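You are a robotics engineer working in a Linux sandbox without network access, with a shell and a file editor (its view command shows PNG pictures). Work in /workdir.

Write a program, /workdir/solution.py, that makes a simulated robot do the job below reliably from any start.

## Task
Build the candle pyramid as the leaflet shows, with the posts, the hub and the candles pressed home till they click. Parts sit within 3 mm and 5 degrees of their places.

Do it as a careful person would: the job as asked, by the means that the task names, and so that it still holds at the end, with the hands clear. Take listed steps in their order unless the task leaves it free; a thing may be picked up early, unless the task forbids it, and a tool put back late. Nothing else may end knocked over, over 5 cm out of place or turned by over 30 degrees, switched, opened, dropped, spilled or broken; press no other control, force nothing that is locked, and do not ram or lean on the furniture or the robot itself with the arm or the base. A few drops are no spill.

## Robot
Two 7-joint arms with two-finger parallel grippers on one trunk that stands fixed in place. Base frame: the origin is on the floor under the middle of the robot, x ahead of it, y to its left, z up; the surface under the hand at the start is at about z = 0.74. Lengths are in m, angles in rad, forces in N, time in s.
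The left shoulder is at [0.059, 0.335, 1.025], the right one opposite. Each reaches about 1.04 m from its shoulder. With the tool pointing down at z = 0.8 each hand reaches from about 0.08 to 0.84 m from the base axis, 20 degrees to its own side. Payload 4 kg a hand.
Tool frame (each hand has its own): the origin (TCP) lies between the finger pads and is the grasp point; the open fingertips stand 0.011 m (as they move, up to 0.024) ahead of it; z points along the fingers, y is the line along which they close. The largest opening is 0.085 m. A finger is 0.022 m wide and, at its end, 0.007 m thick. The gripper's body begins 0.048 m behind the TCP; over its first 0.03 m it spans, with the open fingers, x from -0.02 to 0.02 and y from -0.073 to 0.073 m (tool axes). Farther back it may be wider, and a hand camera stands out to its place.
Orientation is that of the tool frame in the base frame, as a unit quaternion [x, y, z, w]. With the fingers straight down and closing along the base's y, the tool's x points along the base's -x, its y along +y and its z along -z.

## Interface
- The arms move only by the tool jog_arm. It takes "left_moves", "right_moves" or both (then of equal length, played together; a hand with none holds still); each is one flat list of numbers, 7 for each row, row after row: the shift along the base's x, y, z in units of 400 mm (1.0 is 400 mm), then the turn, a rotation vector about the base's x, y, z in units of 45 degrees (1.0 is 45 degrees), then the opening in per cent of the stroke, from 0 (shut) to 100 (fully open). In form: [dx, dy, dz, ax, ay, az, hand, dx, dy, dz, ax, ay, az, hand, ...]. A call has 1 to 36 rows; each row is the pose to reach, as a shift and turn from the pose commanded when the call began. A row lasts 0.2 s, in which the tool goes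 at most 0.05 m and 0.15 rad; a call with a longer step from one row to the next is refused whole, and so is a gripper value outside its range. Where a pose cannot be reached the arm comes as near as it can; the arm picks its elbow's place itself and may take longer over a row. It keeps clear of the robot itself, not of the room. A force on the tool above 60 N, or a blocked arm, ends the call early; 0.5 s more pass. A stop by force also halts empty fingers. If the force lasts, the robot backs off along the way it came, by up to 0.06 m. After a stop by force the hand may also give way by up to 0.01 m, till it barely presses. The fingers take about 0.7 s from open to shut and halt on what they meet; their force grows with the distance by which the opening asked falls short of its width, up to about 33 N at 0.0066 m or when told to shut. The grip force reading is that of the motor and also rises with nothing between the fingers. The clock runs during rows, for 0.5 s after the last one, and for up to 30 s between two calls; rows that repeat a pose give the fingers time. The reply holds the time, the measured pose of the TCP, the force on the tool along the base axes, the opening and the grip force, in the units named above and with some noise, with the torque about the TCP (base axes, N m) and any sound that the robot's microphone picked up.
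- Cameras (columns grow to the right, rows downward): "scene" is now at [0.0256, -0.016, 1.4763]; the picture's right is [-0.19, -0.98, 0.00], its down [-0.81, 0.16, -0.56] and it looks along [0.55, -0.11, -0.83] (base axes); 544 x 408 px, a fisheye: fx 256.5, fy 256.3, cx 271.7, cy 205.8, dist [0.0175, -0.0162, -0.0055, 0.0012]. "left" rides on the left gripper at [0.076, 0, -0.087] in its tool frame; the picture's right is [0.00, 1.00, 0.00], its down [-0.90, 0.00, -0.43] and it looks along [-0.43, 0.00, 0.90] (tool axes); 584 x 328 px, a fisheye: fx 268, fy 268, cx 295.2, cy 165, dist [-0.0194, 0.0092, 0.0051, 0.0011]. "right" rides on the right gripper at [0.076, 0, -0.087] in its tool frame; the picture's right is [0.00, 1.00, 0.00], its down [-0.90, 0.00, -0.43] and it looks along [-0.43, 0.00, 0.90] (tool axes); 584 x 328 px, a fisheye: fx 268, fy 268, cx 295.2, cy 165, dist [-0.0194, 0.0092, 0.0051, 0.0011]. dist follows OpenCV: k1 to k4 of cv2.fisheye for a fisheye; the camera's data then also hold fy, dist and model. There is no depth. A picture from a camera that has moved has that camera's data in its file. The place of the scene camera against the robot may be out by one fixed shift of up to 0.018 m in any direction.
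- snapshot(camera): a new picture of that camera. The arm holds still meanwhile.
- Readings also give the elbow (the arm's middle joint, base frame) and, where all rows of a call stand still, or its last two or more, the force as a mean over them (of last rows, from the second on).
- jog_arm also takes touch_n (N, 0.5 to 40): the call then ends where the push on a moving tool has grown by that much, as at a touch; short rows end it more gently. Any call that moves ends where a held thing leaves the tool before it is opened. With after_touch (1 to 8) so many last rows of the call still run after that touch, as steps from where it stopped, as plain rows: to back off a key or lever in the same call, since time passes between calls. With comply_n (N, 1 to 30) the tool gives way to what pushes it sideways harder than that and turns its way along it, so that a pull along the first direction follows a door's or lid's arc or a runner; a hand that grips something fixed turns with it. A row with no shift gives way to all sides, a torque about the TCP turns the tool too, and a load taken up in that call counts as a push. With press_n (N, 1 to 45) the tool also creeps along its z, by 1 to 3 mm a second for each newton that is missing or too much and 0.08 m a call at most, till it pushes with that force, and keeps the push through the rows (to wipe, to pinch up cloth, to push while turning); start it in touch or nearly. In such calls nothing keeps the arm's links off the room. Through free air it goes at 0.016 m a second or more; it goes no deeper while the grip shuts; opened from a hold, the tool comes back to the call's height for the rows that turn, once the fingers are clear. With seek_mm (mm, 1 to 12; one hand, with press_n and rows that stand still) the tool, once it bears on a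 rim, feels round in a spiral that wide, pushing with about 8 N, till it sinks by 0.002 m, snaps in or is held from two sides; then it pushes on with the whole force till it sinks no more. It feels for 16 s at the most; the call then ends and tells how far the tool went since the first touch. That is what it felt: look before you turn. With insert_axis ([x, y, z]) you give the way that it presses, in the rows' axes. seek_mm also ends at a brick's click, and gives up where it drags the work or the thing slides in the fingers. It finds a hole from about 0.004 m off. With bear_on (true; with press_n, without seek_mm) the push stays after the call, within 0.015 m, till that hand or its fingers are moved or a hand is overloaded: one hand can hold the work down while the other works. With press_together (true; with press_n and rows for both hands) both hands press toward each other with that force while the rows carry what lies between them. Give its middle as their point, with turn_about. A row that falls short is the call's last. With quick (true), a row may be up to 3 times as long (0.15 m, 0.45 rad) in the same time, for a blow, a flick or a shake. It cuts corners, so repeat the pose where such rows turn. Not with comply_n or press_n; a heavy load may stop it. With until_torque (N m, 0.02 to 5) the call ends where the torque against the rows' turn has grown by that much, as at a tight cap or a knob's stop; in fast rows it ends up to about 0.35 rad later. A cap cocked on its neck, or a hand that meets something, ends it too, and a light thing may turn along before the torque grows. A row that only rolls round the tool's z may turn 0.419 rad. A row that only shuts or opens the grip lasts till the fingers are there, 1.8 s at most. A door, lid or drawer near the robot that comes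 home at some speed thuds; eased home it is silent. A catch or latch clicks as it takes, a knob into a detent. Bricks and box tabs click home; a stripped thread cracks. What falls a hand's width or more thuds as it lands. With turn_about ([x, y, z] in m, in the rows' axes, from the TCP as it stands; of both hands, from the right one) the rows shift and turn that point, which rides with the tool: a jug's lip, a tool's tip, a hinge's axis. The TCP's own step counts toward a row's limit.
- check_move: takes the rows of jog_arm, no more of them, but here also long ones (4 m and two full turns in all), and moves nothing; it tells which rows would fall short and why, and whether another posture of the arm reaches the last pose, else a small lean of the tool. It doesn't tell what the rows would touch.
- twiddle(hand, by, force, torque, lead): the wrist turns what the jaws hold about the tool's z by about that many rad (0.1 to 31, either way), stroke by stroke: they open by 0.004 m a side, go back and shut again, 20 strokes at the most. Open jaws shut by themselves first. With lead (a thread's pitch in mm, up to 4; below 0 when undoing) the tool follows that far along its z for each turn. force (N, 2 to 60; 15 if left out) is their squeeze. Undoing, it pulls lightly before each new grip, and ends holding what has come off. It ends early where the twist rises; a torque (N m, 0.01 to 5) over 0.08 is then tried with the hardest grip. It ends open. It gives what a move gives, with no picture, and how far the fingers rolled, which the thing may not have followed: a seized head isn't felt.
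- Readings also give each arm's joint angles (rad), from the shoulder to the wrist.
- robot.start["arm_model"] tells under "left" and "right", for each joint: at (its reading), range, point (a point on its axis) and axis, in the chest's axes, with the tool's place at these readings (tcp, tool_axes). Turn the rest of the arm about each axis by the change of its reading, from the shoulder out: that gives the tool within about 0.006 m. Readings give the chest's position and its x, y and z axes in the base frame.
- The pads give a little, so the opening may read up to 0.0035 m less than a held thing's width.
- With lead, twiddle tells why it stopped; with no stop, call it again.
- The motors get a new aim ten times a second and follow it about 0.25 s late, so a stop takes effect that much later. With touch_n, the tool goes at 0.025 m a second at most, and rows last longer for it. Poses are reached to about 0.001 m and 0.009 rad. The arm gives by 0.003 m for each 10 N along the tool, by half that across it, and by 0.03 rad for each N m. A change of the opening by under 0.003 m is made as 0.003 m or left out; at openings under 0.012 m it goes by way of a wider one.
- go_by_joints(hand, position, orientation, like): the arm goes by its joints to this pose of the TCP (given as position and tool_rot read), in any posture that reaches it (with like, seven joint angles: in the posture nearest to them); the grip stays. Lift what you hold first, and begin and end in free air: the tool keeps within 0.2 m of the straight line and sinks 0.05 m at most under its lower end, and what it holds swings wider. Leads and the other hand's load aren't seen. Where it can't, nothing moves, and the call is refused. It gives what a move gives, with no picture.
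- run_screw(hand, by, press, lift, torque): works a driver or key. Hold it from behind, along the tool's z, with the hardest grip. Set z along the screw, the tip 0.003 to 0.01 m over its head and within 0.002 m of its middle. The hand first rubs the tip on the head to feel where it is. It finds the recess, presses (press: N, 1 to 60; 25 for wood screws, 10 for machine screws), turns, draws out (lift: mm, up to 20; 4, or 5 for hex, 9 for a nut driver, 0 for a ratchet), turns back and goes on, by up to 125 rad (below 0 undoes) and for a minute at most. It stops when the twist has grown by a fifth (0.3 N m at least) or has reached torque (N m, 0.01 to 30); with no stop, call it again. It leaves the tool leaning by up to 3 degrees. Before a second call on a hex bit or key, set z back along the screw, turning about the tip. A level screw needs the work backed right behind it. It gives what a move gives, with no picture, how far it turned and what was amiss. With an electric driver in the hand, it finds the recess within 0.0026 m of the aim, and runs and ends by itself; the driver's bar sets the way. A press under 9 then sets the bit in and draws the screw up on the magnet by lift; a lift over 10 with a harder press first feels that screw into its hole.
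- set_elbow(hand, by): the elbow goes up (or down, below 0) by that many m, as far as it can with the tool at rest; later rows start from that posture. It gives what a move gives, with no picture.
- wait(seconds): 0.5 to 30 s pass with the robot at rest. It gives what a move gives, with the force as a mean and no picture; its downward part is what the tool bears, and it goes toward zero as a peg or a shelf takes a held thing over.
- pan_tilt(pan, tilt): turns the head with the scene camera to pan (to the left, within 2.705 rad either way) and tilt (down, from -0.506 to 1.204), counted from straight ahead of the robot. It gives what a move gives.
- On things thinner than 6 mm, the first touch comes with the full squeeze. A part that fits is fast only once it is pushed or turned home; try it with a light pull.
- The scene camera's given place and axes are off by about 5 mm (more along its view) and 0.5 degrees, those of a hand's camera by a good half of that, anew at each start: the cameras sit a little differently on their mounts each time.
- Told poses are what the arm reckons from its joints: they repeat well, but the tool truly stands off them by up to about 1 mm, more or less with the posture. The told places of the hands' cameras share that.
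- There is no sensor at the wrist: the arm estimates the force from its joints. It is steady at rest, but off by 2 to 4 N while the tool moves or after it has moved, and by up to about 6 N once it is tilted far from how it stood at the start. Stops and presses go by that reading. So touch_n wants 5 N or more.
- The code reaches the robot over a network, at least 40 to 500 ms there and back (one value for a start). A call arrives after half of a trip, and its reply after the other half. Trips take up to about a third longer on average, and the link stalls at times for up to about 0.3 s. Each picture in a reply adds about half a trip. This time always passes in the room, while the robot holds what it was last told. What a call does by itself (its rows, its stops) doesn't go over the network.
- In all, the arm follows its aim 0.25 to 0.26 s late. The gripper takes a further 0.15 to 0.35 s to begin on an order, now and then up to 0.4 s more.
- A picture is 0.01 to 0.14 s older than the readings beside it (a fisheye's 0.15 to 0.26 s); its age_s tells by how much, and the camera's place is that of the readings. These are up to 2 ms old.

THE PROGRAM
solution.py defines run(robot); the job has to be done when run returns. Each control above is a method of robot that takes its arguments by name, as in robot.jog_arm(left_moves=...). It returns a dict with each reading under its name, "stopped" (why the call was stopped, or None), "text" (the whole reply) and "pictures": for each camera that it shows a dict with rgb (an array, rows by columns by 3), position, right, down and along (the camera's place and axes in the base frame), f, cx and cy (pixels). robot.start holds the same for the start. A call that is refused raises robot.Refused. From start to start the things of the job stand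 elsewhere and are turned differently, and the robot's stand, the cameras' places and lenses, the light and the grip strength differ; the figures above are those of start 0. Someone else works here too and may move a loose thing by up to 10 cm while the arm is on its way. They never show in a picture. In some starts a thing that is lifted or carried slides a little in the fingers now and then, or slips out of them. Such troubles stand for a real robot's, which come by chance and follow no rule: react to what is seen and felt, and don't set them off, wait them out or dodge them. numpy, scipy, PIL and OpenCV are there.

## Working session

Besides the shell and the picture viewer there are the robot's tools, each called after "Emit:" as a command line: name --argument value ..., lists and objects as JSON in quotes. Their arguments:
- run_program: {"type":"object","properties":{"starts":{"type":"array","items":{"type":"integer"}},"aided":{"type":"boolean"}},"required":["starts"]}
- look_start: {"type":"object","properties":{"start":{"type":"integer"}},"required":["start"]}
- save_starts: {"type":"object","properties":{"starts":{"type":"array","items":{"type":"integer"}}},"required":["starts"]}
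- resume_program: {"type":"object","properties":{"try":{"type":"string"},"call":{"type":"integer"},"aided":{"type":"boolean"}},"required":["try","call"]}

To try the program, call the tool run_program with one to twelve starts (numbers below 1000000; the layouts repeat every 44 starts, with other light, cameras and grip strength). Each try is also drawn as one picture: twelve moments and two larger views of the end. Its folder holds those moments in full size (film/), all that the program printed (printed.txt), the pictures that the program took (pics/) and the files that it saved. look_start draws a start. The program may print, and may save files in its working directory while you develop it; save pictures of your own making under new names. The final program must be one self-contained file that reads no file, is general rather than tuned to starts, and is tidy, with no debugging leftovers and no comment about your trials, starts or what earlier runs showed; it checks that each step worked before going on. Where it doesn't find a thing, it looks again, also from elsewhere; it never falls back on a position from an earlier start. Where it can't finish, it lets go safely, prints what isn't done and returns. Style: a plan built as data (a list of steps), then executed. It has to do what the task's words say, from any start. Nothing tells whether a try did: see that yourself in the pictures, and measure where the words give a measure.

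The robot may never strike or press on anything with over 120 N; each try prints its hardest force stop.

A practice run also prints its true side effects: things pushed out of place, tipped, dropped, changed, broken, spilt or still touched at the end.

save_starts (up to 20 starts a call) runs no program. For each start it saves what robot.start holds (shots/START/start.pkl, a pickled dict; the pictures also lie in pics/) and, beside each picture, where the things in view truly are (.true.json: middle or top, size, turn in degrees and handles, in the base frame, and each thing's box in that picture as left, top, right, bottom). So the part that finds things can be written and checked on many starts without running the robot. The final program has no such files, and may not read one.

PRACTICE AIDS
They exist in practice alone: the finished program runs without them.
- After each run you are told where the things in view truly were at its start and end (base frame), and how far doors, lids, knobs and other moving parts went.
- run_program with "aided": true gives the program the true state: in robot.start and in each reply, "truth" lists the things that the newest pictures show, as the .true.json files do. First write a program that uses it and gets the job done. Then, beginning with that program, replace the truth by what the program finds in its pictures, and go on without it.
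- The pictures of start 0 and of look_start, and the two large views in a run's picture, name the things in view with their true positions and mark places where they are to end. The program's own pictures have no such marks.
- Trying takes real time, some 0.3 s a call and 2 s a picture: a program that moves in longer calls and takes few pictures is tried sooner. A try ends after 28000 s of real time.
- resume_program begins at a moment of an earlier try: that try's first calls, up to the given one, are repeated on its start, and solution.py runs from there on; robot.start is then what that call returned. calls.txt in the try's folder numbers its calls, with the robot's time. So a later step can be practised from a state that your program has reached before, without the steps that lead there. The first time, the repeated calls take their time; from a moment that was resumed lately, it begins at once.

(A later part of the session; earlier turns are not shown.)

```bash
cd /workdir/dev && cat src/65_find.py src/70_scene.py
```

```text
# ---------------------------------------------------------------- finding things

CELL = 4 * MM
MAT_AREA = np.array([(0.16, -0.70), (1.22, 0.70)])


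@lru_cache(maxsize=None)
def samples(shape):
    """Some points a little inside a shape, and their colours."""
    tones = np.unique(shape.tones)
    chosen = np.concatenate([mine[np.linspace(0, len(mine) - 1, 72 // len(tones)).astype(int)]
                             for mine in (np.flatnonzero(shape.tones == tone) for tone in tones)])
    near = cKDTree(shape.skin).query_ball_point(shape.skin[chosen], 0.014)
    return np.array([shape.skin[some].mean(0) for some in near]), shape.tones[chosen]


class Floorplan:
    """What the views show at each place and height over the mat, apart from the things known."""

    def __init__(self, views, known=(), area=MAT_AREA):
        self.views, self.corner = views, area[0]
        self.blocks = np.ceil((area[1] - area[0]) / CELL / 4).astype(int)
        self.clear = [view.covers(np.indices(view.size).T) & ~np.any([view.silhouette(b) for b in view.carried], 0)
                      for view in views]
        self.taken = [np.zeros(view.colours.shape, bool) for view in views]
        self.layers, self.known = {}, []
        self.bare = self.layer(MAT, 0)[..., 0] > 0.5
        for body in known:
            self.explain(body)

    def explain(self, body):
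        colours = range(8) if body.name == "leaflet" else np.unique(body.shape.tones)
        for view, taken in zip(self.views, self.taken):
            taken[colours] |= view.silhouette(body)
        self.known.append(body)
        self.layers = {}

    def place(self, cells):
        return self.corner + np.multiply(cells, CELL)

    def layer(self, colour, height):
        """For each cell, the shares of the views that speak for and against the colour being there."""
        if (colour, height) not in self.layers:
            coarse = self.place(np.indices(self.blocks).transpose(1, 2, 0) * 4 + 1.5)
            points = np.dstack([coarse, np.full(self.blocks, TABLE_Z + height)])
            sums = 0
            for view, clear, taken in zip(self.views, self.clear, self.taken):
                chance, free = view.colours[colour], clear & ~taken[colour]
                picture = np.dstack([chance * free, ~chance * free, clear * np.uint8(255)])
                nearness = (0.3 / norm(points - UP * height - view.pose[:3, 3])) ** 2
                grid = cv2.resize(np.dstack([view.project(points), nearness]).astype(np.float32), None, fx=4, fy=4)
                sums = sums + cv2.remap(picture, grid[..., 0], grid[..., 1], cv2.INTER_LINEAR) * grid[..., 2:]
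            self.layers[colour, height] = sums[..., :2] / (sums[..., 2:] + 30)
        return self.layers[colour, height]

    def table(self):
        """The corners of the mat, as far as the arms reach."""
        cells = np.argwhere(cv2.morphologyEx(self.bare.astype(np.uint8), cv2.MORPH_OPEN, np.ones((7, 7))))
        near = norm(np.abs(self.place(cells)) - SHOULDER[:2]) < 0.96
        return self.place(cv2.convexHull(cells[near])[:, 0])

    def scores(self, shape, pose):
        """How well a shape in this attitude matches at each cell: its colours inside, others around."""
        points, tones = samples(shape)
        points = carry(pose, points)
        ways = polar(1.0, np.arange(16) * 22.5 * DEG)
        to_edge = (carry(pose, shape.skin)[:, :2] @ ways.T).max(0) - points[:, :2] @ ways.T + 6 * MM
        around = points[:, :2] + ways[to_edge.argmin(1)] * to_edge.min(1)[:, None]
        total = np.zeros(self.blocks * 4, np.float32)
        for point, outside, colour in zip(points, around, tones):
            spacing = 8 * MM if point[2] < 0.045 else 20 * MM
            layer = self.layer(colour, round(point[2] / spacing) * spacing)
            for place, (plus, minus) in ((point[:2], (1, 0.3)), (outside, (-1, 0))):
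                here, there = zip(*[(slice(max(-k, 0), max(n - max(k, 0), 0)), slice(max(k, 0), max(n + min(k, 0), 0)))
                                    for k, n in zip(np.rint(place / CELL).astype(int), total.shape)])
                total[here] += plus * layer[there][..., 0] - minus * layer[there][..., 1]
        return total / len(points)

    def guesses(self, name, rests, table):
        """Bodies of a kind as they may lie on the table, the likeliest first."""
        shape, found = KINDS[name].shape, []
        for way in rests:
            for yaw in way.yaws:
                pose = spin(yaw) @ way.pose
                scores = self.scores(shape, pose)
                peaks = np.argwhere((scores >= cv2.dilate(scores, np.ones((7, 7)))) & (scores > 0.01))
                found += [(scores[i, j], shifted(pose, (*self.place((i, j)), TABLE_Z)), way.slack) for i, j in peaks]
        found = [guess for guess in found if inset(table, carry(guess[1], shape.middle)) > -0.02]
        found.sort(key=lambda guess: -guess[0])
        return [Body(name, shape, pose, slack) for score, pose, slack in found if score > 0.25 * found[0][0]]

    def matches(self, guesses, count):
        """So many different ones of the guesses, fitted to the views, the best first."""
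        tried = []
        for guess in guesses:
            near = max(0.012, 0.2 * guess.shape.radius)
            if len(tried) < count and not any(other.slack is guess.slack and norm(guess.middle - other.middle) < near
                                              and gap(guess.pose, other.pose)[1] < 25 * DEG for other in tried):
                tried.append(guess)
        bodies = [Body(guess.name, guess.shape, guess.pose, guess.slack) for guess in tried]
        for body in bodies:
            settle(body, best_views(body, self.views), self.known)
        return sorted(bodies, key=lambda body: 0.1 * (body.slack is TUMBLED) - body.merit)

    def identify(self, name, rests, count, table, hints=()):
        """Up to so many things of a kind that are not known yet; they count as known from then on."""
        found = []
        for least in (0.85, 0.6):
            if len(found) < count:
                for body in self.matches([*hints, *self.guesses(name, rests, table)], (count + 6) * len(rests)):
                    rivals = [other for other in self.known if other.name == name]
                    if len(found) < count and body.merit > least and all(overlap(body, r) < 0.4 for r in rivals):
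                        polish(body, best_views(body, self.views), self.known)
                        self.explain(body)
                        found.append(body)
        return found


def settle(body, views, others):
    """Fits a thing that lies about.  A pose in which it sinks into the mat or floats loses its contrast."""
    widest = 1.7 * body.slack[0] * MM * views[0].focal[0] / norm(body.middle - views[0].pose[:3, 3])
    reaches = [reach for reach in (20, 12, 8, 5) if reach < widest] + [3, 2]
    fit({body: freedom(frame(body.middle), *body.slack, 8)}, views, others, reaches)
    points = body.points()
    height = points[:, 2].min() - TABLE_Z
    if height > 0:
        near = [other.points() for other in others if norm(other.middle - body.middle) < other.shape.radius + 0.1]
        height = min([height] + [cKDTree(some).query(points)[0].min() / 2 for some in near])
    body.contrast *= np.interp(abs(height), (4 * MM, 9 * MM), (1, 0))


def best_of(body, poses, refit):
    """Fits a body from each of some poses and leaves it in the best."""
    results = []
    for pose in poses:
        body.pose = pose
        refit()
        results.append(copy.copy(body))
    vars(body).update(vars(max(results, key=lambda result: result.evidence)))


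def polish(body, views, others):
    """Fits a thing once more; one that may lean on something is also tried in other attitudes."""
    changes = [(0, 0, 0)]
    if body.slack is TUMBLED:
        changes += [(6, 0, 0), (6, 0, -12), (6, 0, 12), (0, 20, 0), (0, -20, 0)]
    if body.name == "vane":
        changes += [(5, 50, 0), (-3, -50, 0), (6, 15, -12), (6, 15, 12), (0, 180, 0)]
    middle = frame(body.shape.skin.mean(0))
    for _ in range(3):
        before = body.merit
        poses = [shifted(body.pose @ middle @ frame(rotvec=(roll * DEG, pitch * DEG, 0)) @ inverse(middle), UP * z * MM)
                 for z, roll, pitch in changes]
        best_of(body, poses, lambda: settle(body, views, others))
        if abs(body.merit - before) < 0.03:
            break


def best_views(body, views, count=5):
    """The views that show a body whole and from near by."""
    points = carry(body.pose, samples(body.shape)[0][::4])

    def worth(view):
        eye = view.pose[:3, 3]
        shown = view.covers(view.project(points)) & in_sight(points, eye, view.carried)
        return shown.mean() ** 2 / norm(body.middle - eye)
    ranked = sorted(((worth(view), i) for i, view in enumerate(views)), reverse=True)
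    return [views[i] for value, i in ranked[:count] if value >= 0.25 * ranked[0][0]]


def overlap(one, other):
    """The share of a body that lies in or close to another."""
    return (cKDTree(other.points() * (1, 1, 0.2)).query(one.points() * (1, 1, 0.2))[0] < 4 * MM).mean()


def inset(polygon, point):
    """How far inside a polygon a point lies."""
    return cv2.pointPolygonTest(polygon.astype(np.float32), (float(point[0]), float(point[1])), True)


# ---------------------------------------------------------------- the workplace

OVER_ALL = 1.07     # at this height the hands pass over everything
# Where the left hand stands for pictures of the whole mat: x, y, yaw, pitch.  The right hand mirrors it.
SURVEY = [(0.40, 0.40, 35, 10), (0.58, 0.22, 30, 20), (0.56, 0.05, 90, 5), (0.56, 0.33, 90, 0),
          (0.60, 0.30, 180, -5), (0.42, 0.20, 180, 0), (0.56, 0.44, 270, 0), (0.56, 0.12, 270, 0)]
MOUNT_PLAY = np.array([3 * MM] * 3 + [0.3 * DEG] * 3)


def aimed_at(point, yaw, pitch, distance):
    """The tool pose whose camera looks at a point."""
    tool = tool_down(yaw, pitch)
    camera = tool @ CAMERA_IN_TOOL
    return placed(tool, point - camera[:3, 2] * distance - camera[:3, 3])


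class Scene:
    """The two hands, and all that is known about the things on the mat."""

    def __init__(self, robot):
        self.hands = [Hand(robot, "left"), Hand(robot, "right")]
        self.bodies = []
        self.table = None
        self.floor = OVER_ALL - 0.05
        self.surveys = 0
        DEV["scene"] = self  #DEV

    def named(self, name):
        return [body for body in self.bodies if body.name == name]

    @property
    def base(self):
        return self.named("base")[0]

    def without(self, *some):
        return [body for body in self.bodies if body not in some]

    def other(self, hand):
        return self.hands[hand is self.hands[0]]

    def nearer(self, body):
        return min(self.hands, key=lambda hand: norm(body.middle - hand.shoulder))

    def room(self, hand):
        other = self.other(hand)
        return Room(self.without(hand.load) + (other.limbs() if other.load else other.limbs()[1:2]), self.floor)

    def travel(self, hand, pose):
        way = self.room(hand).route(hand, pose)
        if way is None:
            raise Trouble(f"there is no free way for the {hand.side} hand")
        hand.follow(way)

    def park(self, hand):
        if hand.stuck:
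            self.unwind(hand)
        if gap(hand.pose, hand.home)[0] > 0.04:
            self.travel(hand, hand.home)

    def unwind(self, hand):
        """Brings an arm back to its usual posture."""
        with suppress(Trouble):
            self.travel(hand, placed(hand.pose, hand.home[:3, 3]))
        hand.stuck = False
        if hand.pose[2, 3] > OVER_ALL - 0.03:
            hand.straighten()

    def use(self, hand):
        """Clears the air over the table for one hand, unless the other holds something there."""
        if self.other(hand).load is None:
            self.park(self.other(hand))
        if hand.load is None:
            if hand.stuck or abs(hand.joints[0]) > 2.2:
                self.unwind(hand)
            hand.raise_elbow()

    def pictures(self, hand, body, count, distance=0.2, point=None, earlier=()):
        """Views of a body from near by, from sides other than those of the earlier views."""
        self.use(hand)
        point, other = body.middle if point is None else point, self.other(hand)
        limbs = other.limbs() if other.load else []
        room, others = self.room(hand), self.without(body, hand.load) + limbs
        targets = carry(body.pose, samples(body.shape)[0][::3])
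        poses = [(10 * extra + abs(pitch - 10) / 40, aimed_at(point, yaw * DEG, pitch * DEG, distance + extra))
                 for yaw, pitch, extra in product(range(0, 360, 20), range(-35, 41, 15), (0, 0.04, 0.1))]
        poses = [(cost + hand.strain(pose), pose) for cost, pose in poses
                 if hand.strain(pose) < 0.9 and hand.sign * (wrist_of(pose) - wrist_of(other.pose))[1] > 0.17]
        views = list(earlier)

        def toil(pose):
            alike = max([(pose @ CAMERA_IN_TOOL)[:3, 2] @ view.pose[:3, 2] for view in views], default=0)
            return 10 * max(alike - 0.7, 0) + gap(hand.pose, pose)[0] + 0.2 * abs(hand.posture(pose)[3] - hand.roll)

        def hindrance(pose):
            if room.leeway(hand, pose) < 0.025:
                return np.inf
            return 3 * (1 - in_sight(targets, carry(pose, CAMERA_IN_TOOL[:3, 3]), others).mean())

        for _ in range(count):
            best = islice(ranked([(cost + toil(pose), pose) for cost, pose in poses], hindrance), 6)
            way = next(filter(None, (room.route(hand, pose) for _, pose in best)), None)
            if way is None:
                raise Trouble(f"the {hand.side} hand cannot get a view of the {body.name}")
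            hand.follow(way)
            views.append(hand.look())
            views[-1].carried += limbs
        return views

    def survey(self):
        """Pictures of the whole mat from high above, from other places each time."""
        views = []
        shift = polar(0.03 * min(self.surveys, 1), 2.4 * self.surveys)
        self.surveys += 1
        for hand in self.hands:
            self.use(hand)
            hand.grip = FULL_OPENING
            for x, y, yaw, pitch in SURVEY:
                place = (x + shift[0], hand.sign * y + shift[1], OVER_ALL)
                pose = placed(tool_down(hand.sign * yaw * DEG, pitch * DEG), place)
                way = self.room(hand).route(hand, pose)
                if way:
                    hand.follow(way)
                    views.append(hand.look())
        return views

    def calibrate(self, base, views, reaches):
        """Finds how each camera sits on its hand, from views of the base."""
        for hand in self.hands:
            mine = [view for view in views if view.hand is hand]
            fit({base: freedom(frame(base.pose[:3, 3]), 5, 0.01, 0.01, 5)}, mine, self.bodies, reaches, MOUNT_PLAY)
            note("mount", hand.side, diff(np.eye(4), hand.mount_error), show(base.pose), base.support)  #DEV

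    def discover(self):
        """Finds the base, calibrates the cameras on it, and finds the things on the mat."""
        for hand in self.hands:
            hand.straighten()
        views = []
        for _ in range(3):
            views += self.survey()
            plan = Floorplan(views)
            self.table = plan.table()
            rough = plan.matches(plan.guesses("base", KINDS["base"].rests, self.table), 4)
            if rough:
                self.calibrate(rough[0], views, (10, 6, 3, 2))
                self.locate(views, after_mishap=False)
                if all(len(self.named(name)) == kind.count for name, kind in KINDS.items() if kind.shape.radius > 0.07):
                    break
        if not self.named("base"):
            raise Trouble("the base is not to be seen")
        self.floor = TABLE_Z
        for hand in self.hands[::-1]:
            views += self.pictures(hand, self.base, 4, 0.21)
        self.calibrate(self.base, views, (4, 2, 2))

    def locate(self, views, after_mishap):
        """Finds all that is not built into the pyramid."""
        built = [body for body in self.bodies if after_mishap and (body.carrier or body.name == "base")]
        plan = Floorplan(views, built)
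        for name, kind in KINDS.items():
            count = kind.count - sum(body.name == name for body in built)
            hints = [body for body in self.named(name) if body not in built]
            found = plan.identify(name, kind.rests + (kind.falls if after_mishap else []), count, self.table, hints)
            if after_mishap or len(found) < count or min(b.merit for b in found) < 0.85: note("locate", name, count, [(round(float(b.merit), 2), round(lean(b.pose) / DEG)) for b in found])  #DEV
        self.bodies = plan.known

    def search(self):
        """Looks over the whole mat again."""
        self.locate(self.survey(), after_mishap=True)

    def seek(self, body, hand, distance, radius):
        """Looks for a body within a radius of where it was.  Tells whether it is there."""
        kind, centre = KINDS[body.name], body.middle[:2]
        views = self.pictures(hand, body, 3, distance)
        others = [other for other in self.without(body) if not other.rides_on(body)]
        plan = Floorplan(views, others, centre + np.array([[-1], [1]]) * (radius + 2 * kind.shape.radius + 0.02))
        found = plan.identify(body.name, kind.rests + kind.falls, 1, centre + circle(radius + 0.02), [body])
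        note("examine", body.name, *[(diff(body.pose, b.pose), round(lean(b.pose) / DEG), round(float(b.support), 2), round(float(b.contrast), 2)) for b in found])  #DEV
        if not found or found[0].support < 0.55 or found[0].merit < 0.8:
            return False
        body.pose, body.slack = found[0].pose, found[0].slack
        dev_state("examine " + body.name); dev_truth(body)  #DEV
        return True

    def examine(self, part, hand):
        """Measures a loose part from near by.  If it has gone, looks around there and then over the whole mat."""
        part.witnesses = [hand] if part.lost else part.witnesses + [hand]
        if not self.seek(part, hand, 0.2, 0.04):
            part.witnesses = []
            if not self.seek(part, hand, 0.3, 0.16):
                self.bodies.remove(part)
                self.search()
            elif not part.lost:
                self.search()
        part.lost = False
```

```bash
cd /workdir/dev && cat src/75_grips.py src/25_parts.py src/27_gripper.py
```

```text
# ---------------------------------------------------------------- ways to hold the parts

# The tool stands at pose in the part's frame, and ends at end in the frame of the place that the part goes to.
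Grip = namedtuple("Grip", "pose width cost end")
Hold = namedtuple("Hold", "grips spins")
ROUND = np.arange(24) * 15 * DEG
EITHER_WAY = (0, 12, -12, 24, -24, 36, -36)
STAND_OFF = 55 * MM     # the hand comes straight at a part from this far
LIFT = 32 * MM          # and lifts it straight by this much
RELEASE = 8 * MM        # the fingers let go by this much


def grips(pinch, width, depths, pitches, yaws=(0,), roll=0, cost=0):
    """Ways to grip a part; the fingertips reach so deep past the point that they pinch."""
    poses = [(frame(np.multiply(pinch, MM)) @ spin(-roll * DEG, 0) @ tool_down(yaw * DEG, pitch * DEG)
              @ frame(UP * (depth * MM - TIP_CLOSED)), cost + 0.25 * (depths[0] - depth) + (pitch / 35) ** 2)
             for depth, pitch, yaw in product(depths, pitches, yaws)]
    return [Grip(pose, width * MM, cost, pose) for pose, cost in poses]


def righting(z, width, depths):
    """Slanting grips, which take a round part from its side and let it stand."""
    return grips((0, 0, z), width, depths, (45, -45, 52, -52, 60, -60, 68), cost=4)


HOLDS = {
    "spindle": Hold(grips((0, 0, 172), 7.6, [20], (0, 15, 30, 45)) + righting(105, 13, [12, 6]), ROUND),
    "snowman": Hold(grips((0, 0, 38), 18, [9], (0, 15, 30, 42)) + righting(20, 23, [5, 3]), ROUND),
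    "tree": Hold(grips((0, 0, 21.2), 20.8, [7, 4], (0, 15, 30, 42)) + righting(23, 20.8, [4, 2.5]), ROUND),
    "post": Hold(grips((0, 0, 141), 20, [15], (0, 15, 30, 42)) + righting(140, 20, [4, 2.5, 1]), ROUND),
    "beam": Hold(grips((0, 0, 6), 26, [4, 2, 0], EITHER_WAY), (0, np.pi)),
    "candle": Hold(grips((0, 0, 58), 13.8, [14, 8, 3], (0, 4, -4, -8, 15, 30, 42)) + righting(52, 13.8, [2, 0, -1.5, -3]), ROUND),
    "hub": Hold(grips((0, 0, 27), 15.2, [7, 5, 3, 1], (0, 12, 24, 36)), ROUND),
    "vane": Hold(grips((11, 0, 6.5), 11.8, [4, 2, 0], EITHER_WAY, (0, 180)), (0,)),
}
# Where a round part that lies on its side is gripped to carry it as it lies: heights and widths.
WAISTS = {"spindle": [(70, 13), (105, 13)], "post": [(85, 16.8), (55, 18.6), (112, 15.3)],
          "candle": [(37, 13.8), (16, 13.8), (54, 13.8)], "snowman": [(17.7, 23)], "tree": [(23, 20.8), (6, 24)]}


def laying(name, some, pitch=0, roll=0):
    """The grips, ending with the part in that attitude on the mat, or as near to it as the fingers allow."""
    shape, attitude, laid = KINDS[name].shape, spin(pitch * DEG, 1) @ spin(roll * DEG, 0), []
    lowest = carry(attitude, shape.skin)[:, 2].min()
    for grip in some:
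        fingers = carry(attitude @ grip.pose, finger_shape(round((grip.width + RELEASE) / MM)).corners)
        drop = max(lowest - fingers[:, 2].min() + 0.7 * MM, 0)
        end = shifted(attitude @ grip.pose, -np.append(carry(attitude, shape.middle)[:2], lowest - drop))
        laid.append(grip._replace(cost=grip.cost + 0.6 * drop / MM, end=end))
    return laid


def vane_holds():
    """Grips which lay a vane flat, or from its back onto its side; then such as only carry it elsewhere."""
    flat, nearly_flat, on_side, on_back = (11, -29.5), (9.5, -34), (-5.6, -77), (0, 167)

    def pinch(x, width, depths, roll, attitude, cost):
        some = grips((x, 0, 5.9), width, depths, (0, 8, -8, 16, -16, 30, -30, 45, -45), (0, 180), roll, cost)
        return laying("vane", some, *attitude)

    by_faces = pinch(12, 11.8, [4, 2, 0, -2], 0, flat, 0) + pinch(-1, 11.8, [4, 2, 0, -2], 0, flat, 1)
    by_edges = pinch(12, 16.7, [4, 2], -45, flat, 4) + pinch(-1, 16.7, [4, 2], -45, flat, 5)
    by_peg = laying("vane", grips((0, 0, -10), 6.8, [3], (37, -37, 44, -44), (90, -90), 180), -7, -88)
    by_blade = pinch(45, 2, [0, -4], -120, on_side, 7) + pinch(70, 2, [0, -4, -8], -120, on_side, 7)
    return [by_faces + by_edges + by_peg + pinch(16.5, 11.8, [2, 0], -90, nearly_flat, 2),
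            by_blade + pinch(12, 11.8, [4, 2, 0], 180, on_back, 7) + pinch(16.5, 11.8, [2, 0], 90, on_back, 8)]


@lru_cache(maxsize=None)
def detours(name):
    """Grips for laying down a part that cannot go straight to its seat, each lot with how the part then lies."""
    if name == "vane":
        return [(some, KINDS[name].rests[0].pose) for some in vane_holds()]
    lots, upright = [], np.eye(4)
    if name not in ("spindle", "post"):
        lots.append((laying(name, HOLDS[name].grips), upright))
    if name in WAISTS:
        some = [grip for (z, width), (sign, yaw) in product(WAISTS[name], ((1, 0), (-1, 180)))
                for grip in grips((0, 0, z), width, [8, 5, 2], sign * np.array([90, 75, 105, 60, 120]), [yaw])]
        lots.append((laying(name, some, ON_SIDE[name][1]), rest(FLAT, *ON_SIDE[name]).pose))
    if name == "beam":
        some = [grip for x in (0, 35, -35) for grip in grips((x, 0, 6), 12, [2], EITHER_WAY, (0, 180), 90, abs(x) / 20)]
        lots.append((laying(name, some, roll=35), upright))
    if name == "hub":
        some = grips((0, 0, 9), 75.2, [2], [-110, -125], [180]) + grips((0, 0, 9), 75.2, [2], [110, 125])
        lots.append((laying(name, some, 55), upright))
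    return lots


# ---------------------------------------------------------------- choosing a move

# The hand takes the part with the tool at grasp (in the part's frame) and brings it from origin to goal.
Move = namedtuple("Move", "cost hand part grasp width opening origin goal")


def backed(pose, distance=STAND_OFF):
    return pose @ frame(-UP * distance)


def pick_cost(room, pose, width):
    """The cost of the room at a grasp, and the opening to come in with."""
    if not np.isfinite(room.crowding(pose, width + 5 * MM)):
        return np.inf, None
    return cheapest([(cost, min(width + extra * MM, FULL_OPENING)) for cost, extra in ((0, 22), (0.4, 14), (1.2, 8), (2.5, 5))],
                    lambda opening: room.worst([backed(pose, back) for back in (0, 0.012, 0.03, 0.05)], opening))


def best_grasp(room, hand, pose, grip, spins):
    """The cost of taking a part at a pose with a grip, and the tool's pose for it."""
    poses = [pose @ spin(angle) @ grip.pose for angle in spins]
    return cheapest([(hand.effort(pose, backed(pose), shifted(pose, UP * LIFT)), pose) for pose in poses],
                    lambda pose: pick_cost(room, pose, grip.width)[0])


def best_setting(room, hand, poses, width, hover):
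    """The cost of the easiest of some tool poses to come down to, and that pose."""
    return cheapest([(hand.effort(pose, shifted(pose, UP * hover)), pose) for pose in poses],
                    lambda pose: room.worst([shifted(pose, UP * hover * k / 3) for k in range(4)], width + RELEASE))


def best_move(scene, parts, hold, goals, hover):
    """The easiest way to bring one of the parts down on one of the goals; None if there is none."""
    whole = Room(scene.bodies, TABLE_Z)
    rooms = {part: Room(scene.without(part), TABLE_Z) for part in parts}
    goal_room = rooms[parts[0]] if len(parts) == 1 else whole

    @lru_cache(maxsize=None)
    def setting(hand, i):
        return best_setting(goal_room, hand, [goal @ hold.grips[i].end for goal in goals], hold.grips[i].width, hover)

    @lru_cache(maxsize=None)
    def taking(hand, i, part):
        return best_grasp(rooms[part], hand, part.pose, hold.grips[i], hold.spins)

    def surcharge(option):
        cost = taking(*option)[0]
        return cost + setting(*option[:2])[0] if np.isfinite(cost) else cost

    options = [(grip.cost, (hand, i, part))
               for hand, part in product(scene.hands, parts) for i, grip in enumerate(hold.grips)]
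    for cost, (hand, i, part) in islice(ranked(options, surcharge), 8):
        start, end, width = taking(hand, i, part)[1], setting(hand, i)[1], hold.grips[i].width
        grasp, opening = inverse(part.pose) @ start, pick_cost(rooms[part], start, width)[1]
        laden = hand.imagined(shifted(start, UP * LIFT), width, Body(part.name, part.shape, inverse(grasp)))
        if (whole.route(hand.imagined(hand.home, opening), backed(start))
                and rooms[part].route(laden, shifted(end, UP * hover))):
            return Move(cost, hand, part, grasp, width, opening, part.pose, end @ inverse(grasp))
    return None


def free_places(scene, parts, lying):
    """A few places on the mat with room for a part, the handiest first, each with the headings that fit."""
    shape, others = parts[0].shape, scene.without(*parts) if len(parts) == 1 else scene.bodies
    cells = MAT_AREA[0] + CELL * np.indices((np.ptp(MAT_AREA, axis=0) / CELL).astype(int)).transpose(1, 2, 0)
    free = np.zeros(cells.shape[:2], np.uint8)
    cv2.fillConvexPoly(free, ((scene.table - MAT_AREA[0]) / CELL).astype(np.int32)[:, ::-1], 1)
    free = cv2.erode(free, np.ones((11, 11)))
    free[norm(cells - scene.base.middle[:2]) < (SWEEP + 0.03 if parts[0].name == "vane" else 0.1)] = 0
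    for body in others:
        taken = ((body.points()[:, :2] - MAT_AREA[0]) / CELL).astype(np.int32)
        cv2.fillConvexPoly(free, cv2.convexHull(taken[:, ::-1].copy()), 0)
    space = cv2.distanceTransform(free, cv2.DIST_L2, 3) * CELL
    places = np.array(list(product(np.arange(0.3, 0.8, 0.02), np.arange(-0.54, 0.55, 0.02))))
    prints = np.array([carry(spin(yaw) @ lying, shape.skin[::5])[:, :2] for yaw in ROUND[::2]])
    under = ((places[:, None, None] + prints - MAT_AREA[0]) / CELL).astype(int)
    room = space[under[..., 0], under[..., 1]].min(2)
    costs = np.where(room.max(1) > 0.012, norm(places - (0.42, 0)) - 8 * np.minimum(room, 0.04).mean(1), np.inf)
    for _ in range(8):
        if np.isfinite(costs.min()):
            best = costs.argmin()
            costs[norm(places - places[best]) < 0.07] = np.inf
            yield [frame((*places[best], TABLE_Z)) @ spin(yaw) for yaw in ROUND[::2][room[best] > 0.012]]


def best_detour(scene, parts):
    """The easiest way to lay one of the parts down on a free place, if possible so that both hands get at it."""
    hold, room = HOLDS[parts[0].name], Room(scene.without(*parts), TABLE_Z)

    def takers(pose):
        return sum(any(best_grasp(room, hand, pose, grip, hold.spins)[0] < 4 for grip in hold.grips)
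                   for hand in scene.hands)

    for some, lying in detours(parts[0].name):
        if any(np.isfinite(best_grasp(Room(scene.without(part), TABLE_Z), hand, part.pose, grip, hold.spins)[0])
               for part, hand, grip in product(parts, scene.hands, some)):
            lying = shifted(lying, -carry(lying, parts[0].shape.middle) * (1, 1, 0))
            places = list(free_places(scene, parts, lying))
            count = lru_cache(None)(lambda i, j: takers(places[i][j] @ lying))
            for least, (i, goals) in product((2, 1), enumerate(places)):
                goals = [goal for j, goal in enumerate(goals) if count(i, j) >= least]
                if move := goals and best_move(scene, parts, Hold(some, hold.spins), goals, LIFT):
                    return move
    return None


def swung(rotor, angle):
    """The motion of a rotor's turn."""
    return rotor.pose @ spin(angle) @ inverse(rotor.pose)


def best_turn(scene, rotor, angle):
    """The easiest way to turn the spindle or the hub, by itself or by a vane; None if there is none."""
    handles = [rotor] + [body for body in scene.named("vane") if body.carrier is rotor]
    rooms = {handle: Room(scene.without(handle), TABLE_Z) for handle in handles}
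    swings = [swung(rotor, part) for part in np.linspace(0, angle, 4)]
    options = []
    for hand, handle in product(scene.hands, handles):
        for grip, twist in product(*HOLDS[handle.name]):
            start = handle.pose @ spin(twist) @ grip.pose
            if hand.strain(start) < 1:
                arc = [swing @ start for swing in swings]
                if np.ptp([hand.posture(pose)[3] for pose in arc]) < np.pi:
                    cost = grip.cost + hand.effort(*arc, backed(arc[0]), backed(arc[-1]))
                    options.append((cost, (hand, handle, start, grip.width)))
    cost, best = cheapest(options, lambda option: pick_cost(rooms[option[1]], *option[2:])[0])
    if best is None:
        return None
    hand, handle, start, width = best
    return Move(cost, hand, handle, inverse(handle.pose) @ start, width, pick_cost(rooms[handle], start, width)[1],
                handle.pose, swings[-1] @ handle.pose)


# ---------------------------------------------------------------- the kit

POST_SEATS = [(68, 0), (-68, 0)]
CUP_SEATS = polar(78, np.array([54, 126, 234, 306]) * DEG)
RING_SEATS = polar(31, np.array([30, 150, 270]) * DEG)
VANE_RADIUS = 28
BASE_TOP = 24
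STAGE_TOP = 26
HUB_TOP = 18.2
SWEEP = 0.117       # how far the vanes reach out over the base


def base_shape():
    shape = Shape(4).turned([(100, 0), (100, 16.5), (98.3, 20.5), (95.5, 23), (92, BASE_TOP)], BROWN)
    shape.step = 2
    shape.hole(circle(3.9), BASE_TOP)
    for at in POST_SEATS:
        shape.hole(circle(5.1, at), BASE_TOP)
    for at in CUP_SEATS:
        shape.turned([(14.5, BASE_TOP), (14.5, 26.5), (10.6, 26.5), (10.6, 37.5)], BRASS, at, under=False)
        shape.hole(circle(7.3, at), 37.5)
    return shape


def spindle_shape():
    shape = Shape().turned([(1.5, 0), (3.5, 3), (3.5, 20)], BRASS)
    shape.turned([(46.7, 20), (46.7, STAGE_TOP)], PALE)
    shape.turned([(6.5, STAGE_TOP), (6.5, 120), (3.8, 124.5)], PALE, under=False)
    shape.turned([(3.8, 124.5), (3.8, 190.5), (2.8, 191), (2.8, 198.5), (1, 203)], BRASS, under=False)
    for at in RING_SEATS:
        shape.turned([(13.8, STAGE_TOP), (13.8, 32)], PALE, at, under=False).hole(circle(10.7, at), 32, PALE)
    return shape


def snowman_shape():
    shape = Shape().turned([(8.5, 0), (10, 2), (10, 8)], PALE)
    shape.ball(11.5, 17.7, WHITE).ball(9, 34.2, WHITE).ball(7, 47.4, WHITE, 55)
    shape.turned([(6.6, 41), (6.6, 44)], RED)
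    return shape.turned([(8.3, 52.7), (8.3, 54.2), (4.9, 54.2), (4.9, 63)], BLACK)


def tree_shape():
    shape = Shape().turned([(8.5, 0), (10, 2), (10, 8)], PALE)
    tiers = [(12, 8.2), (5.7, 21.2), (10.4, 21.2), (5, 34), (8.2, 34), (4.3, 47), (6.2, 47), (0.5, 60.4)]
    return shape.turned(tiers, GREEN)


def post_shape():
    return Shape().turned([(3.5, 0), (5, 1.5), (5, 13), (10, 13), (10, 29), (6.8, 36), (9.4, 52), (7.2, 126.5),
                           (10, 132.5), (10, 148.2), (4, 148.2), (4, 161), (1.5, 165)], PALE)


def beam_shape():
    shape = Shape(3).prism(rectangle(-85, 85, -13, 13), 0, 12, BROWN)
    for at in POST_SEATS + [(0, 0)]:
        shape.hole(circle(4.6, at), 12)
    return shape


def candle_shape():
    return Shape().turned([(5.3, 0), (6.9, 2), (6.9, 65.3), (1.8, 74)], RED)


def hub_shape():
    shape = Shape().turned([(37.6, 0), (37.6, HUB_TOP)], BROWN)
    shape.turned([(7.6, HUB_TOP), (7.6, 33), (1, 36)], BRASS, under=False)
    mouth = level(rectangle(VANE_RADIUS - 3.6, VANE_RADIUS + 3.6, -3.6, 3.6), 0)
    for k in range(6):
        shape.hole(carry(spin(k * 60 * DEG), mouth)[:, :2], HUB_TOP)
    return shape


def vane_shape():
    """Its origin is where the peg leaves the root block; the blade points along x."""
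    shape = Shape(1.5).prism(rectangle(-5.8, 28, -5.9, 5.9), 0, 11.8, PALE)
    square = rectangle(-3.4, 3.4, -3.4, 3.4)
    shape.prism(square, -11.7, 0, PALE).prism(square, -13.7, -11.7, PALE, foot=square * 0.65)
    half = [(24.7, 9.3), (81.4, 20.5), (84.6, 19.1), (87.4, 16.3), (88.4, 12.8)]
    blade = np.array([(x, -y) for x, y in half] + half[::-1])
    return shape.prism(blade, -1, 1, PALE, frame((0, 0, 5.8), (30.3 * DEG, 0, 0)))


def pyramid_shape():
    """The room that the finished pyramid takes up, wherever its vanes stand."""
    shape = Shape().turned([(SWEEP / MM, 205), (SWEEP / MM, 233)], PALE)
    return shape.prism(rectangle(-85, 85, -13, 13), 0, 176, PALE).turned([(85, 0), (85, 100)], PALE)


def rack_shape(length, width, height=18):
    return Shape(3).prism(rectangle(-length / 2, length / 2, -width / 2, width / 2), 0, height, PALE)


def leaflet_shape():
    """A folded card; its origin is the middle of its front foot, and it leans back along x."""
    sheet = rectangle(0, 1, -215, 215)
    shape = Shape(6).prism(sheet, 0, 308, WHITE, spin(28 * DEG, 1))
    return shape.prism(sheet, 0, 308, WHITE, frame((289, 0, 0), (0, -28 * DEG, 0)))


# ---------------------------------------------------------------- the gripper, in its tool frame

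FULL_OPENING = 0.085
TIP_CLOSED = 24 * MM


@lru_cache(maxsize=None)
def finger_shape(opening_mm):
    """Both fingers and the palm."""
    gap_side = opening_mm / 2
    tip = np.sqrt(57.15 ** 2 - (gap_side - 4.9) ** 2) - 33
    pad = np.array([(0, 0), (0, -38), (14, -38), (14, -9), (7.5, 0)]) + (gap_side, tip)
    links = np.array([(gap_side + 1, tip - 37), (6, -75), (72, -88), (gap_side + 36, tip - 44)])
    across = frame(rotvec=np.ones(3) * 120 * DEG / np.sqrt(3))
    shape = Shape(50)
    for side in (across, spin(np.pi) @ across):
        shape.prism(pad, -11, 11, BLACK, side).prism(links, -19, 19, BLACK, side)
    return shape.prism(np.array([(-22, -48), (-40, -70), (-40, -90), (40, -90), (40, -70), (22, -48)]),
                       -20, 20, BLACK, across)


@lru_cache(maxsize=None)
def forearm_shape():
    return Shape(50).prism(circle(55, step=50), 0, 310, BLACK)


@lru_cache(maxsize=None)
def wrist_shape():
    """What lies behind the palm: housing, cameras and wrist."""
    octagon = polar(1.08, (np.arange(8) + 0.5) * 45 * DEG)
    shape = Shape(50).prism(octagon * 39, -150, -80, BLACK).prism(octagon * 50, -360, -150, BLACK)
    shape.prism(rectangle(30, 100, -17, 17), -122, -80, BLACK)
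    shape.prism(rectangle(-60, -30, -24, 24), -128, -86, BLACK)
    return shape.prism(rectangle(-75, 75, -48, 48), -186, -148, BLACK)
```

```bash
sleep 330; cat /tmp/sim_a.txt /tmp/sim_b.txt | cut -c1-220
```

```text
5 sp3l sp3l tr3r tr3r tr3l tr3l sn11l TURN1 sn3r sn3r po3l po3l po4r po4r be2r be2r ca2l ca2l ca2r ca2r ca7r ca7r ca10r ca10r hu2r hu2r va2r va2r va4r va4r va5r va5r va- DETOUR6 va- DETOUR6 va6r va6r va- DETOUR6 va- TURN
11 DETOUR14 sp2l sp2l tr3l tr3l tr4l tr4l sn- TURN4 sn3l sn3l po2l po2l po3l po3l be4l be4l ca2l ca2l ca2l ca2l ca7l ca7l ca13r ca13r hu2l hu2l va4r va4r va4r va4r va7r va7r va9r va9r va- DETOUR6 va- DETOUR6 va6l va6l va
17 DETOUR2 sp3l sp3l tr4l tr4l tr6l tr6l sn12l TURN4 sn3l sn3l po2l po2l po4l po4l be5l be5l ca2l ca2l ca2l ca2l ca7l ca7l ca14r ca14r hu2l hu2l va4r va4r va4r va4r va5l va9l va9l va- DETOUR5 va- DETOUR5 va6r TURN1 va4l 
```

```bash
sleep 20; cat /tmp/sim_a.txt /tmp/sim_b.txt | rev | cut -c1-200 | rev; pgrep -fa sim.py
```

```text
3533 timeout 560 python3 sim.py 5 18
bash: rev: command not found
bash: rev: command not found
```

```bash
sleep 30; cat /tmp/sim_a.txt /tmp/sim_b.txt | cut -c180-700; pgrep -fa sim.py
```

```text
a- DETOUR6 va6r va6r va- DETOUR6 va- TURN1 va3r va3r va- DETOUR15 va- DETOUR5 va7r va7r | t=1753 calls=586 pics=199 cpu=172
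 va- DETOUR6 va6r TURN1 va4r va4r | t=1553 calls=529 pics=178 cpu=213
va9r va- DETOUR6 va- DETOUR6 va6l va6l va- DETOUR8 va- DETOUR8 va- DETOUR10 va- TURN2 va3r | t=1729 calls=581 pics=196 cpu=139
 va- DETOUR5 va- DETOUR5 va6r TURN1 va4l va- DETOUR7 va- DETOUR7 va6r va6r | t=1624 calls=558 pics=188 cpu=184
```

```bash
cat /tmp/sim_a.txt /tmp/sim_b.txt; cd /workdir/dev; cat sim.py | head -120
```

```text
5 sp3l sp3l tr3r tr3r tr3l tr3l sn11l TURN1 sn3r sn3r po3l po3l po4r po4r be2r be2r ca2l ca2l ca2r ca2r ca7r ca7r ca10r ca10r hu2r hu2r va2r va2r va4r va4r va5r va5r va- DETOUR6 va- DETOUR6 va6r va6r va- DETOUR6 va- TURN1 va3r va3r va- DETOUR15 va- DETOUR5 va7r va7r | t=1753 calls=586 pics=199 cpu=172
18 sp4l sp4l tr3r tr3r tr5r tr5r sn- TURN2 sn3r sn3r po3l po3l po4r po4r be3r be3r ca2l ca2l ca2r ca2r ca7r ca7r ca10r ca10r hu2r hu2r va3r va3r va4r va4r va4r va4r va8r va8r va7r va- DETOUR6 va6r TURN1 va4r va4r | t=1553 calls=529 pics=178 cpu=213
11 DETOUR14 sp2l sp2l tr3l tr3l tr4l tr4l sn- TURN4 sn3l sn3l po2l po2l po3l po3l be4l be4l ca2l ca2l ca2l ca2l ca7l ca7l ca13r ca13r hu2l hu2l va4r va4r va4r va4r va7r va7r va9r va9r va- DETOUR6 va- DETOUR6 va6l va6l va- DETOUR8 va- DETOUR8 va- DETOUR10 va- TURN2 va3r | t=1729 calls=581 pics=196 cpu=139
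17 DETOUR2 sp3l sp3l tr4l tr4l tr6l tr6l sn12l TURN4 sn3l sn3l po2l po2l po4l po4l be5l be5l ca2l ca2l ca2l ca2l ca7l ca7l ca14r ca14r hu2l hu2l va4r va4r va4r va4r va5l va9l va9l va- DETOUR5 va- DETOUR5 va6r TURN1 va4l va- DETOUR7 va- DETOUR7 va6r va6r | t=1624 calls=558 pics=188 cpu=184
# kinematic rehearsal on detected scenes: vision is stubbed
from lib import *
import lib, traceback
from scipy.spatial.transform import Rotation as R
class Mock:
    class Refused(Exception): pass
    def __init__(s):
        s.start=pickle.load(open(f'/workdir/shots/0/start.pkl','rb')); s.st={k:v for k,v in s.start.items() if k not in('pictures','arm_model')}; s.st['text']=''; s.calls=0; s.width=0; s.pics=0
    def jog_arm(s,left_moves=None,right_moves=None,**k):
        s.calls+=1; s.st['stopped']=None; s.st['text']='heard: snap' if k.get('press_n',0)>10 else ''
        for side,m in (('left',left_moves),('right',right_moves)):
            if m is None: continue
            m=np.reshape(m,(-1,7)); assert len(m)<=36
            p0=np.array(s.st[side+'_position']); R0=R.from_quat(s.st[side+'_tool_rot']); pl,Rl=p0,R0; h=s.scene.hands[side=='right']
            for r in m:
                p=p0+r[:3]*.4; Q=R.from_rotvec(r[3:6]*np.pi/4)*R0
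                assert np.linalg.norm(p-pl)<=.05 and (Q*Rl.inv()).magnitude()<=.15,(np.linalg.norm(p-pl),(Q*Rl.inv()).magnitude()); pl,Rl=p,Q
                T=frame(p,Q.as_rotvec()); _,el,_,ro=h.posture(T); q=list(s.st[side+'_joint angles']); last=np.pi-h.sign*q[6]
                if not h.reaches(T): note('UNREACHABLE',show(T),h.posture(T)[0::2])
                ro=np.clip(last+wrap(ro-last),.2,6.08); q[6]=(np.pi-ro)*h.sign; s.st[side+'_joint angles']=q
            if k.get('touch_n')==6 and h.load and s.fitting: p=p+UP*0.007
            s.st[side+'_position']=p; s.st[side+'_tool_rot']=Q.as_quat(); s.st[side+'_elbow']=el; s.st[side+'_opening']=max(m[-1,6]*.00085,s.width); s.st['time']+=len(m)*.2+.7
        return dict(s.st)
    def go_by_joints(s,hand,position,orientation,like):
        s.st[hand+'_position']=position; s.st[hand+'_tool_rot']=orientation; s.st[hand+'_joint angles']=like; return dict(s.st)
    def set_elbow(s,**k): return dict(s.st)
class FV:
    def __init__(s,h): s.hand=h; s.pose=h.pose@CAMERA_IN_TOOL; s.carried=[]; M.pics+=1
def fake_fit(fr,*a,**k):
    for b in fr: b.support=.8; b.contrast=.5; b.seen=100
lib.dev_truth=lambda p:0; lib.fit=fake_fit; Hand.look=lambda h:FV(h); lib.dev_state=lambda *a:0; lib.dev_save=lambda:0; lib.report=lambda *a:0; lib.track=lambda *a:0; lib.dev_final=lambda:0
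_c=lib.close_on
def close(scene,move): M.width=move.width; M.fitting=True; _c(scene,move)
lib.close_on=close
_l=lib.lay_down
def lay(scene,move): M.fitting=False; _l(scene,move)
lib.lay_down=lay
def examine(s,part,hand):
    part.witnesses=[hand] if part.lost else part.witnesses+[hand]
    s.pictures(hand,part,3)
    if part.name=='vane' and not M.fitting and part is M.last:
        roll=np.degrees(np.arctan2(part.pose[2,1],part.pose[2,2])); K=KINDS['vane']; r=K.rests[0] if -42<roll<25 else K.rests[1] if -132<roll<=-42 else K.rests[2] if abs(roll)>140 else K.falls[1]
        part.pose=frame((*part.pose[:2,3],TABLE_Z))@spin(heading(part.pose))@r.pose; M.fitting=True
    part.lost=False
Scene.examine=examine
_g=lib.let_go
def lg(scene,hand,o): M.last=hand.load; _g(scene,hand,o)
lib.let_go=lg
_d=lib.detour
def det(scene,parts):
    pickle.dump(([(b.name,b.pose,b.carrier.name if b.carrier else None) for b in scene.bodies],scene.table),open(f'/tmp/det{M.n}_{M.k}.pkl','wb')); M.k+=1
    if M.k>12: raise SystemExit
    _d(scene,parts)
lib.detour=det
def rehearse(n,seed=0):
    global M
    M=Mock(); M.n=n; M.k=0; M.fitting=True; M.last=None; B,tb,_=pickle.load(open(f'scenes/{n}.pkl','rb')); DEV['out']=open(f'/tmp/sim{n}.txt','w'); t0=time.time()
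    def discover(s):
        M.scene=s
        for h in s.hands: h.straighten()
        s.bodies=[Body(a,KINDS[a].shape,b) for a,b in B]; s.table=tb; s.floor=TABLE_Z
        if seed:
            g=np.random.default_rng(seed); b=s.named('base')[0]; b.pose=b.pose@spin(g.uniform(0,3.14))
            for b in s.named('spindle')+s.named('hub'): b.pose=b.pose@spin(g.uniform(0,6.28))
        for h in s.hands[::-1]: s.pictures(h,s.named('base')[0],4,.21)
    Scene.discover=discover
    try: run(M)
    except SystemExit: pass
    except Exception: traceback.print_exc()
    DEV['out'].close(); out=[]
    for l in open(f'/tmp/sim{n}.txt'):
        w=l.split()
        if w[1]=='PLAN': out.append(w[2][:2]+(f"{float(w[3]):.0f}{w[4][0]}" if len(w)>3 else '-'))
        elif w[1] in('TURN','DETOUR'): out.append(w[1]+f"{float(w[2]):.0f}")
        elif w[1]=='TROUBLE': out.append('['+' '.join(w[2:])+']')
        elif w[1]=='UNREACHABLE' and out[-1:]!=['UNR']: out.append('UNR')
    print(n,' '.join(x for i,x in enumerate(out) if not(x[:2]=='va' and out[i+1:i+2]==[x] and 0)),f"| t={M.st['time']:.0f} calls={M.calls} pics={M.pics} cpu={time.time()-t0:.0f}",flush=True)
if __name__=='__main__':
    for a in sys.argv[1:]: rehearse(*map(int,a.split(':')))
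```

Emit:
run_program --starts '[11]' --aided true

```text
start 11: the program ran to its end; ended at 2574 s after 926 calls; force stops 0; side effects: none; picture: runs/018_start11/film.png
truly, at the start (base frame, m): pyramid base middle [0.645, 0.012, 0.759], turned -89.0 degrees; stage spindle middle [0.417, 0.31, 0.841], turned 86.0 degrees; snowman middle [0.625, 0.298, 0.771], turned 147.0 degrees; fir tree middle [0.432, 0.416, 0.77], turned -158.0 degrees; fir tree middle [0.438, 0.203, 0.77], turned 37.0 degrees; cross beam middle [0.461, -0.011, 0.746], turned -101.0 degrees; wooden vane middle [0.466, -0.167, 0.764], turned -3.0 degrees; wooden vane middle [0.499, -0.268, 0.747], turned -103.0 degrees; wooden vane middle [0.536, -0.452, 0.747], turned 21.0 degrees; wooden vane middle [0.662, -0.14, 0.751], turned -50.0 degrees; wooden vane middle [0.569, -0.367, 0.747], turned -23.0 degrees; wooden vane middle [0.803, -0.27, 0.747], turned -64.0 degrees; turned post middle [0.699, 0.397, 0.827], turned -87.0 degrees; turned post middle [0.702, 0.342, 0.827], turned -87.0 degrees; vane hub middle [0.572, 0.215, 0.758], turned -88.0 degrees; red candle middle [0.51, 0.434, 0.781], turned -87.0 degrees
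truly, at the end (base frame, m): pyramid base middle [0.646, 0.012, 0.759], turned -89.0 degrees; stage spindle middle [0.645, 0.012, 0.849], turned 18.0 degrees; snowman middle [0.667, 0.036, 0.806], turned -98.0 degrees; fir tree middle [0.616, 0.018, 0.804], turned -109.0 degrees; fir tree middle [0.656, -0.017, 0.804], turned -110.0 degrees; cross beam middle [0.645, 0.012, 0.905], turned -89.0 degrees; wooden vane middle [0.614, -0.05, 0.956], turned -117.0 degrees; wooden vane middle [0.683, -0.046, 0.956], turned -57.0 degrees; wooden vane middle [0.714, 0.016, 0.957], turned 3.0 degrees; wooden vane middle [0.576, 0.008, 0.956], turned -177.0 degrees; wooden vane middle [0.607, 0.07, 0.957], turned 123.0 degrees; wooden vane middle [0.676, 0.074, 0.957], turned 63.0 degrees; turned post middle [0.646, -0.056, 0.834], turned 134.0 degrees; turned post middle [0.645, 0.08, 0.834], turned 120.0 degrees; vane hub middle [0.645, 0.012, 0.956], turned 63.0 degrees; red candle middle [0.583, -0.035, 0.803], turned 9.0 degrees
```

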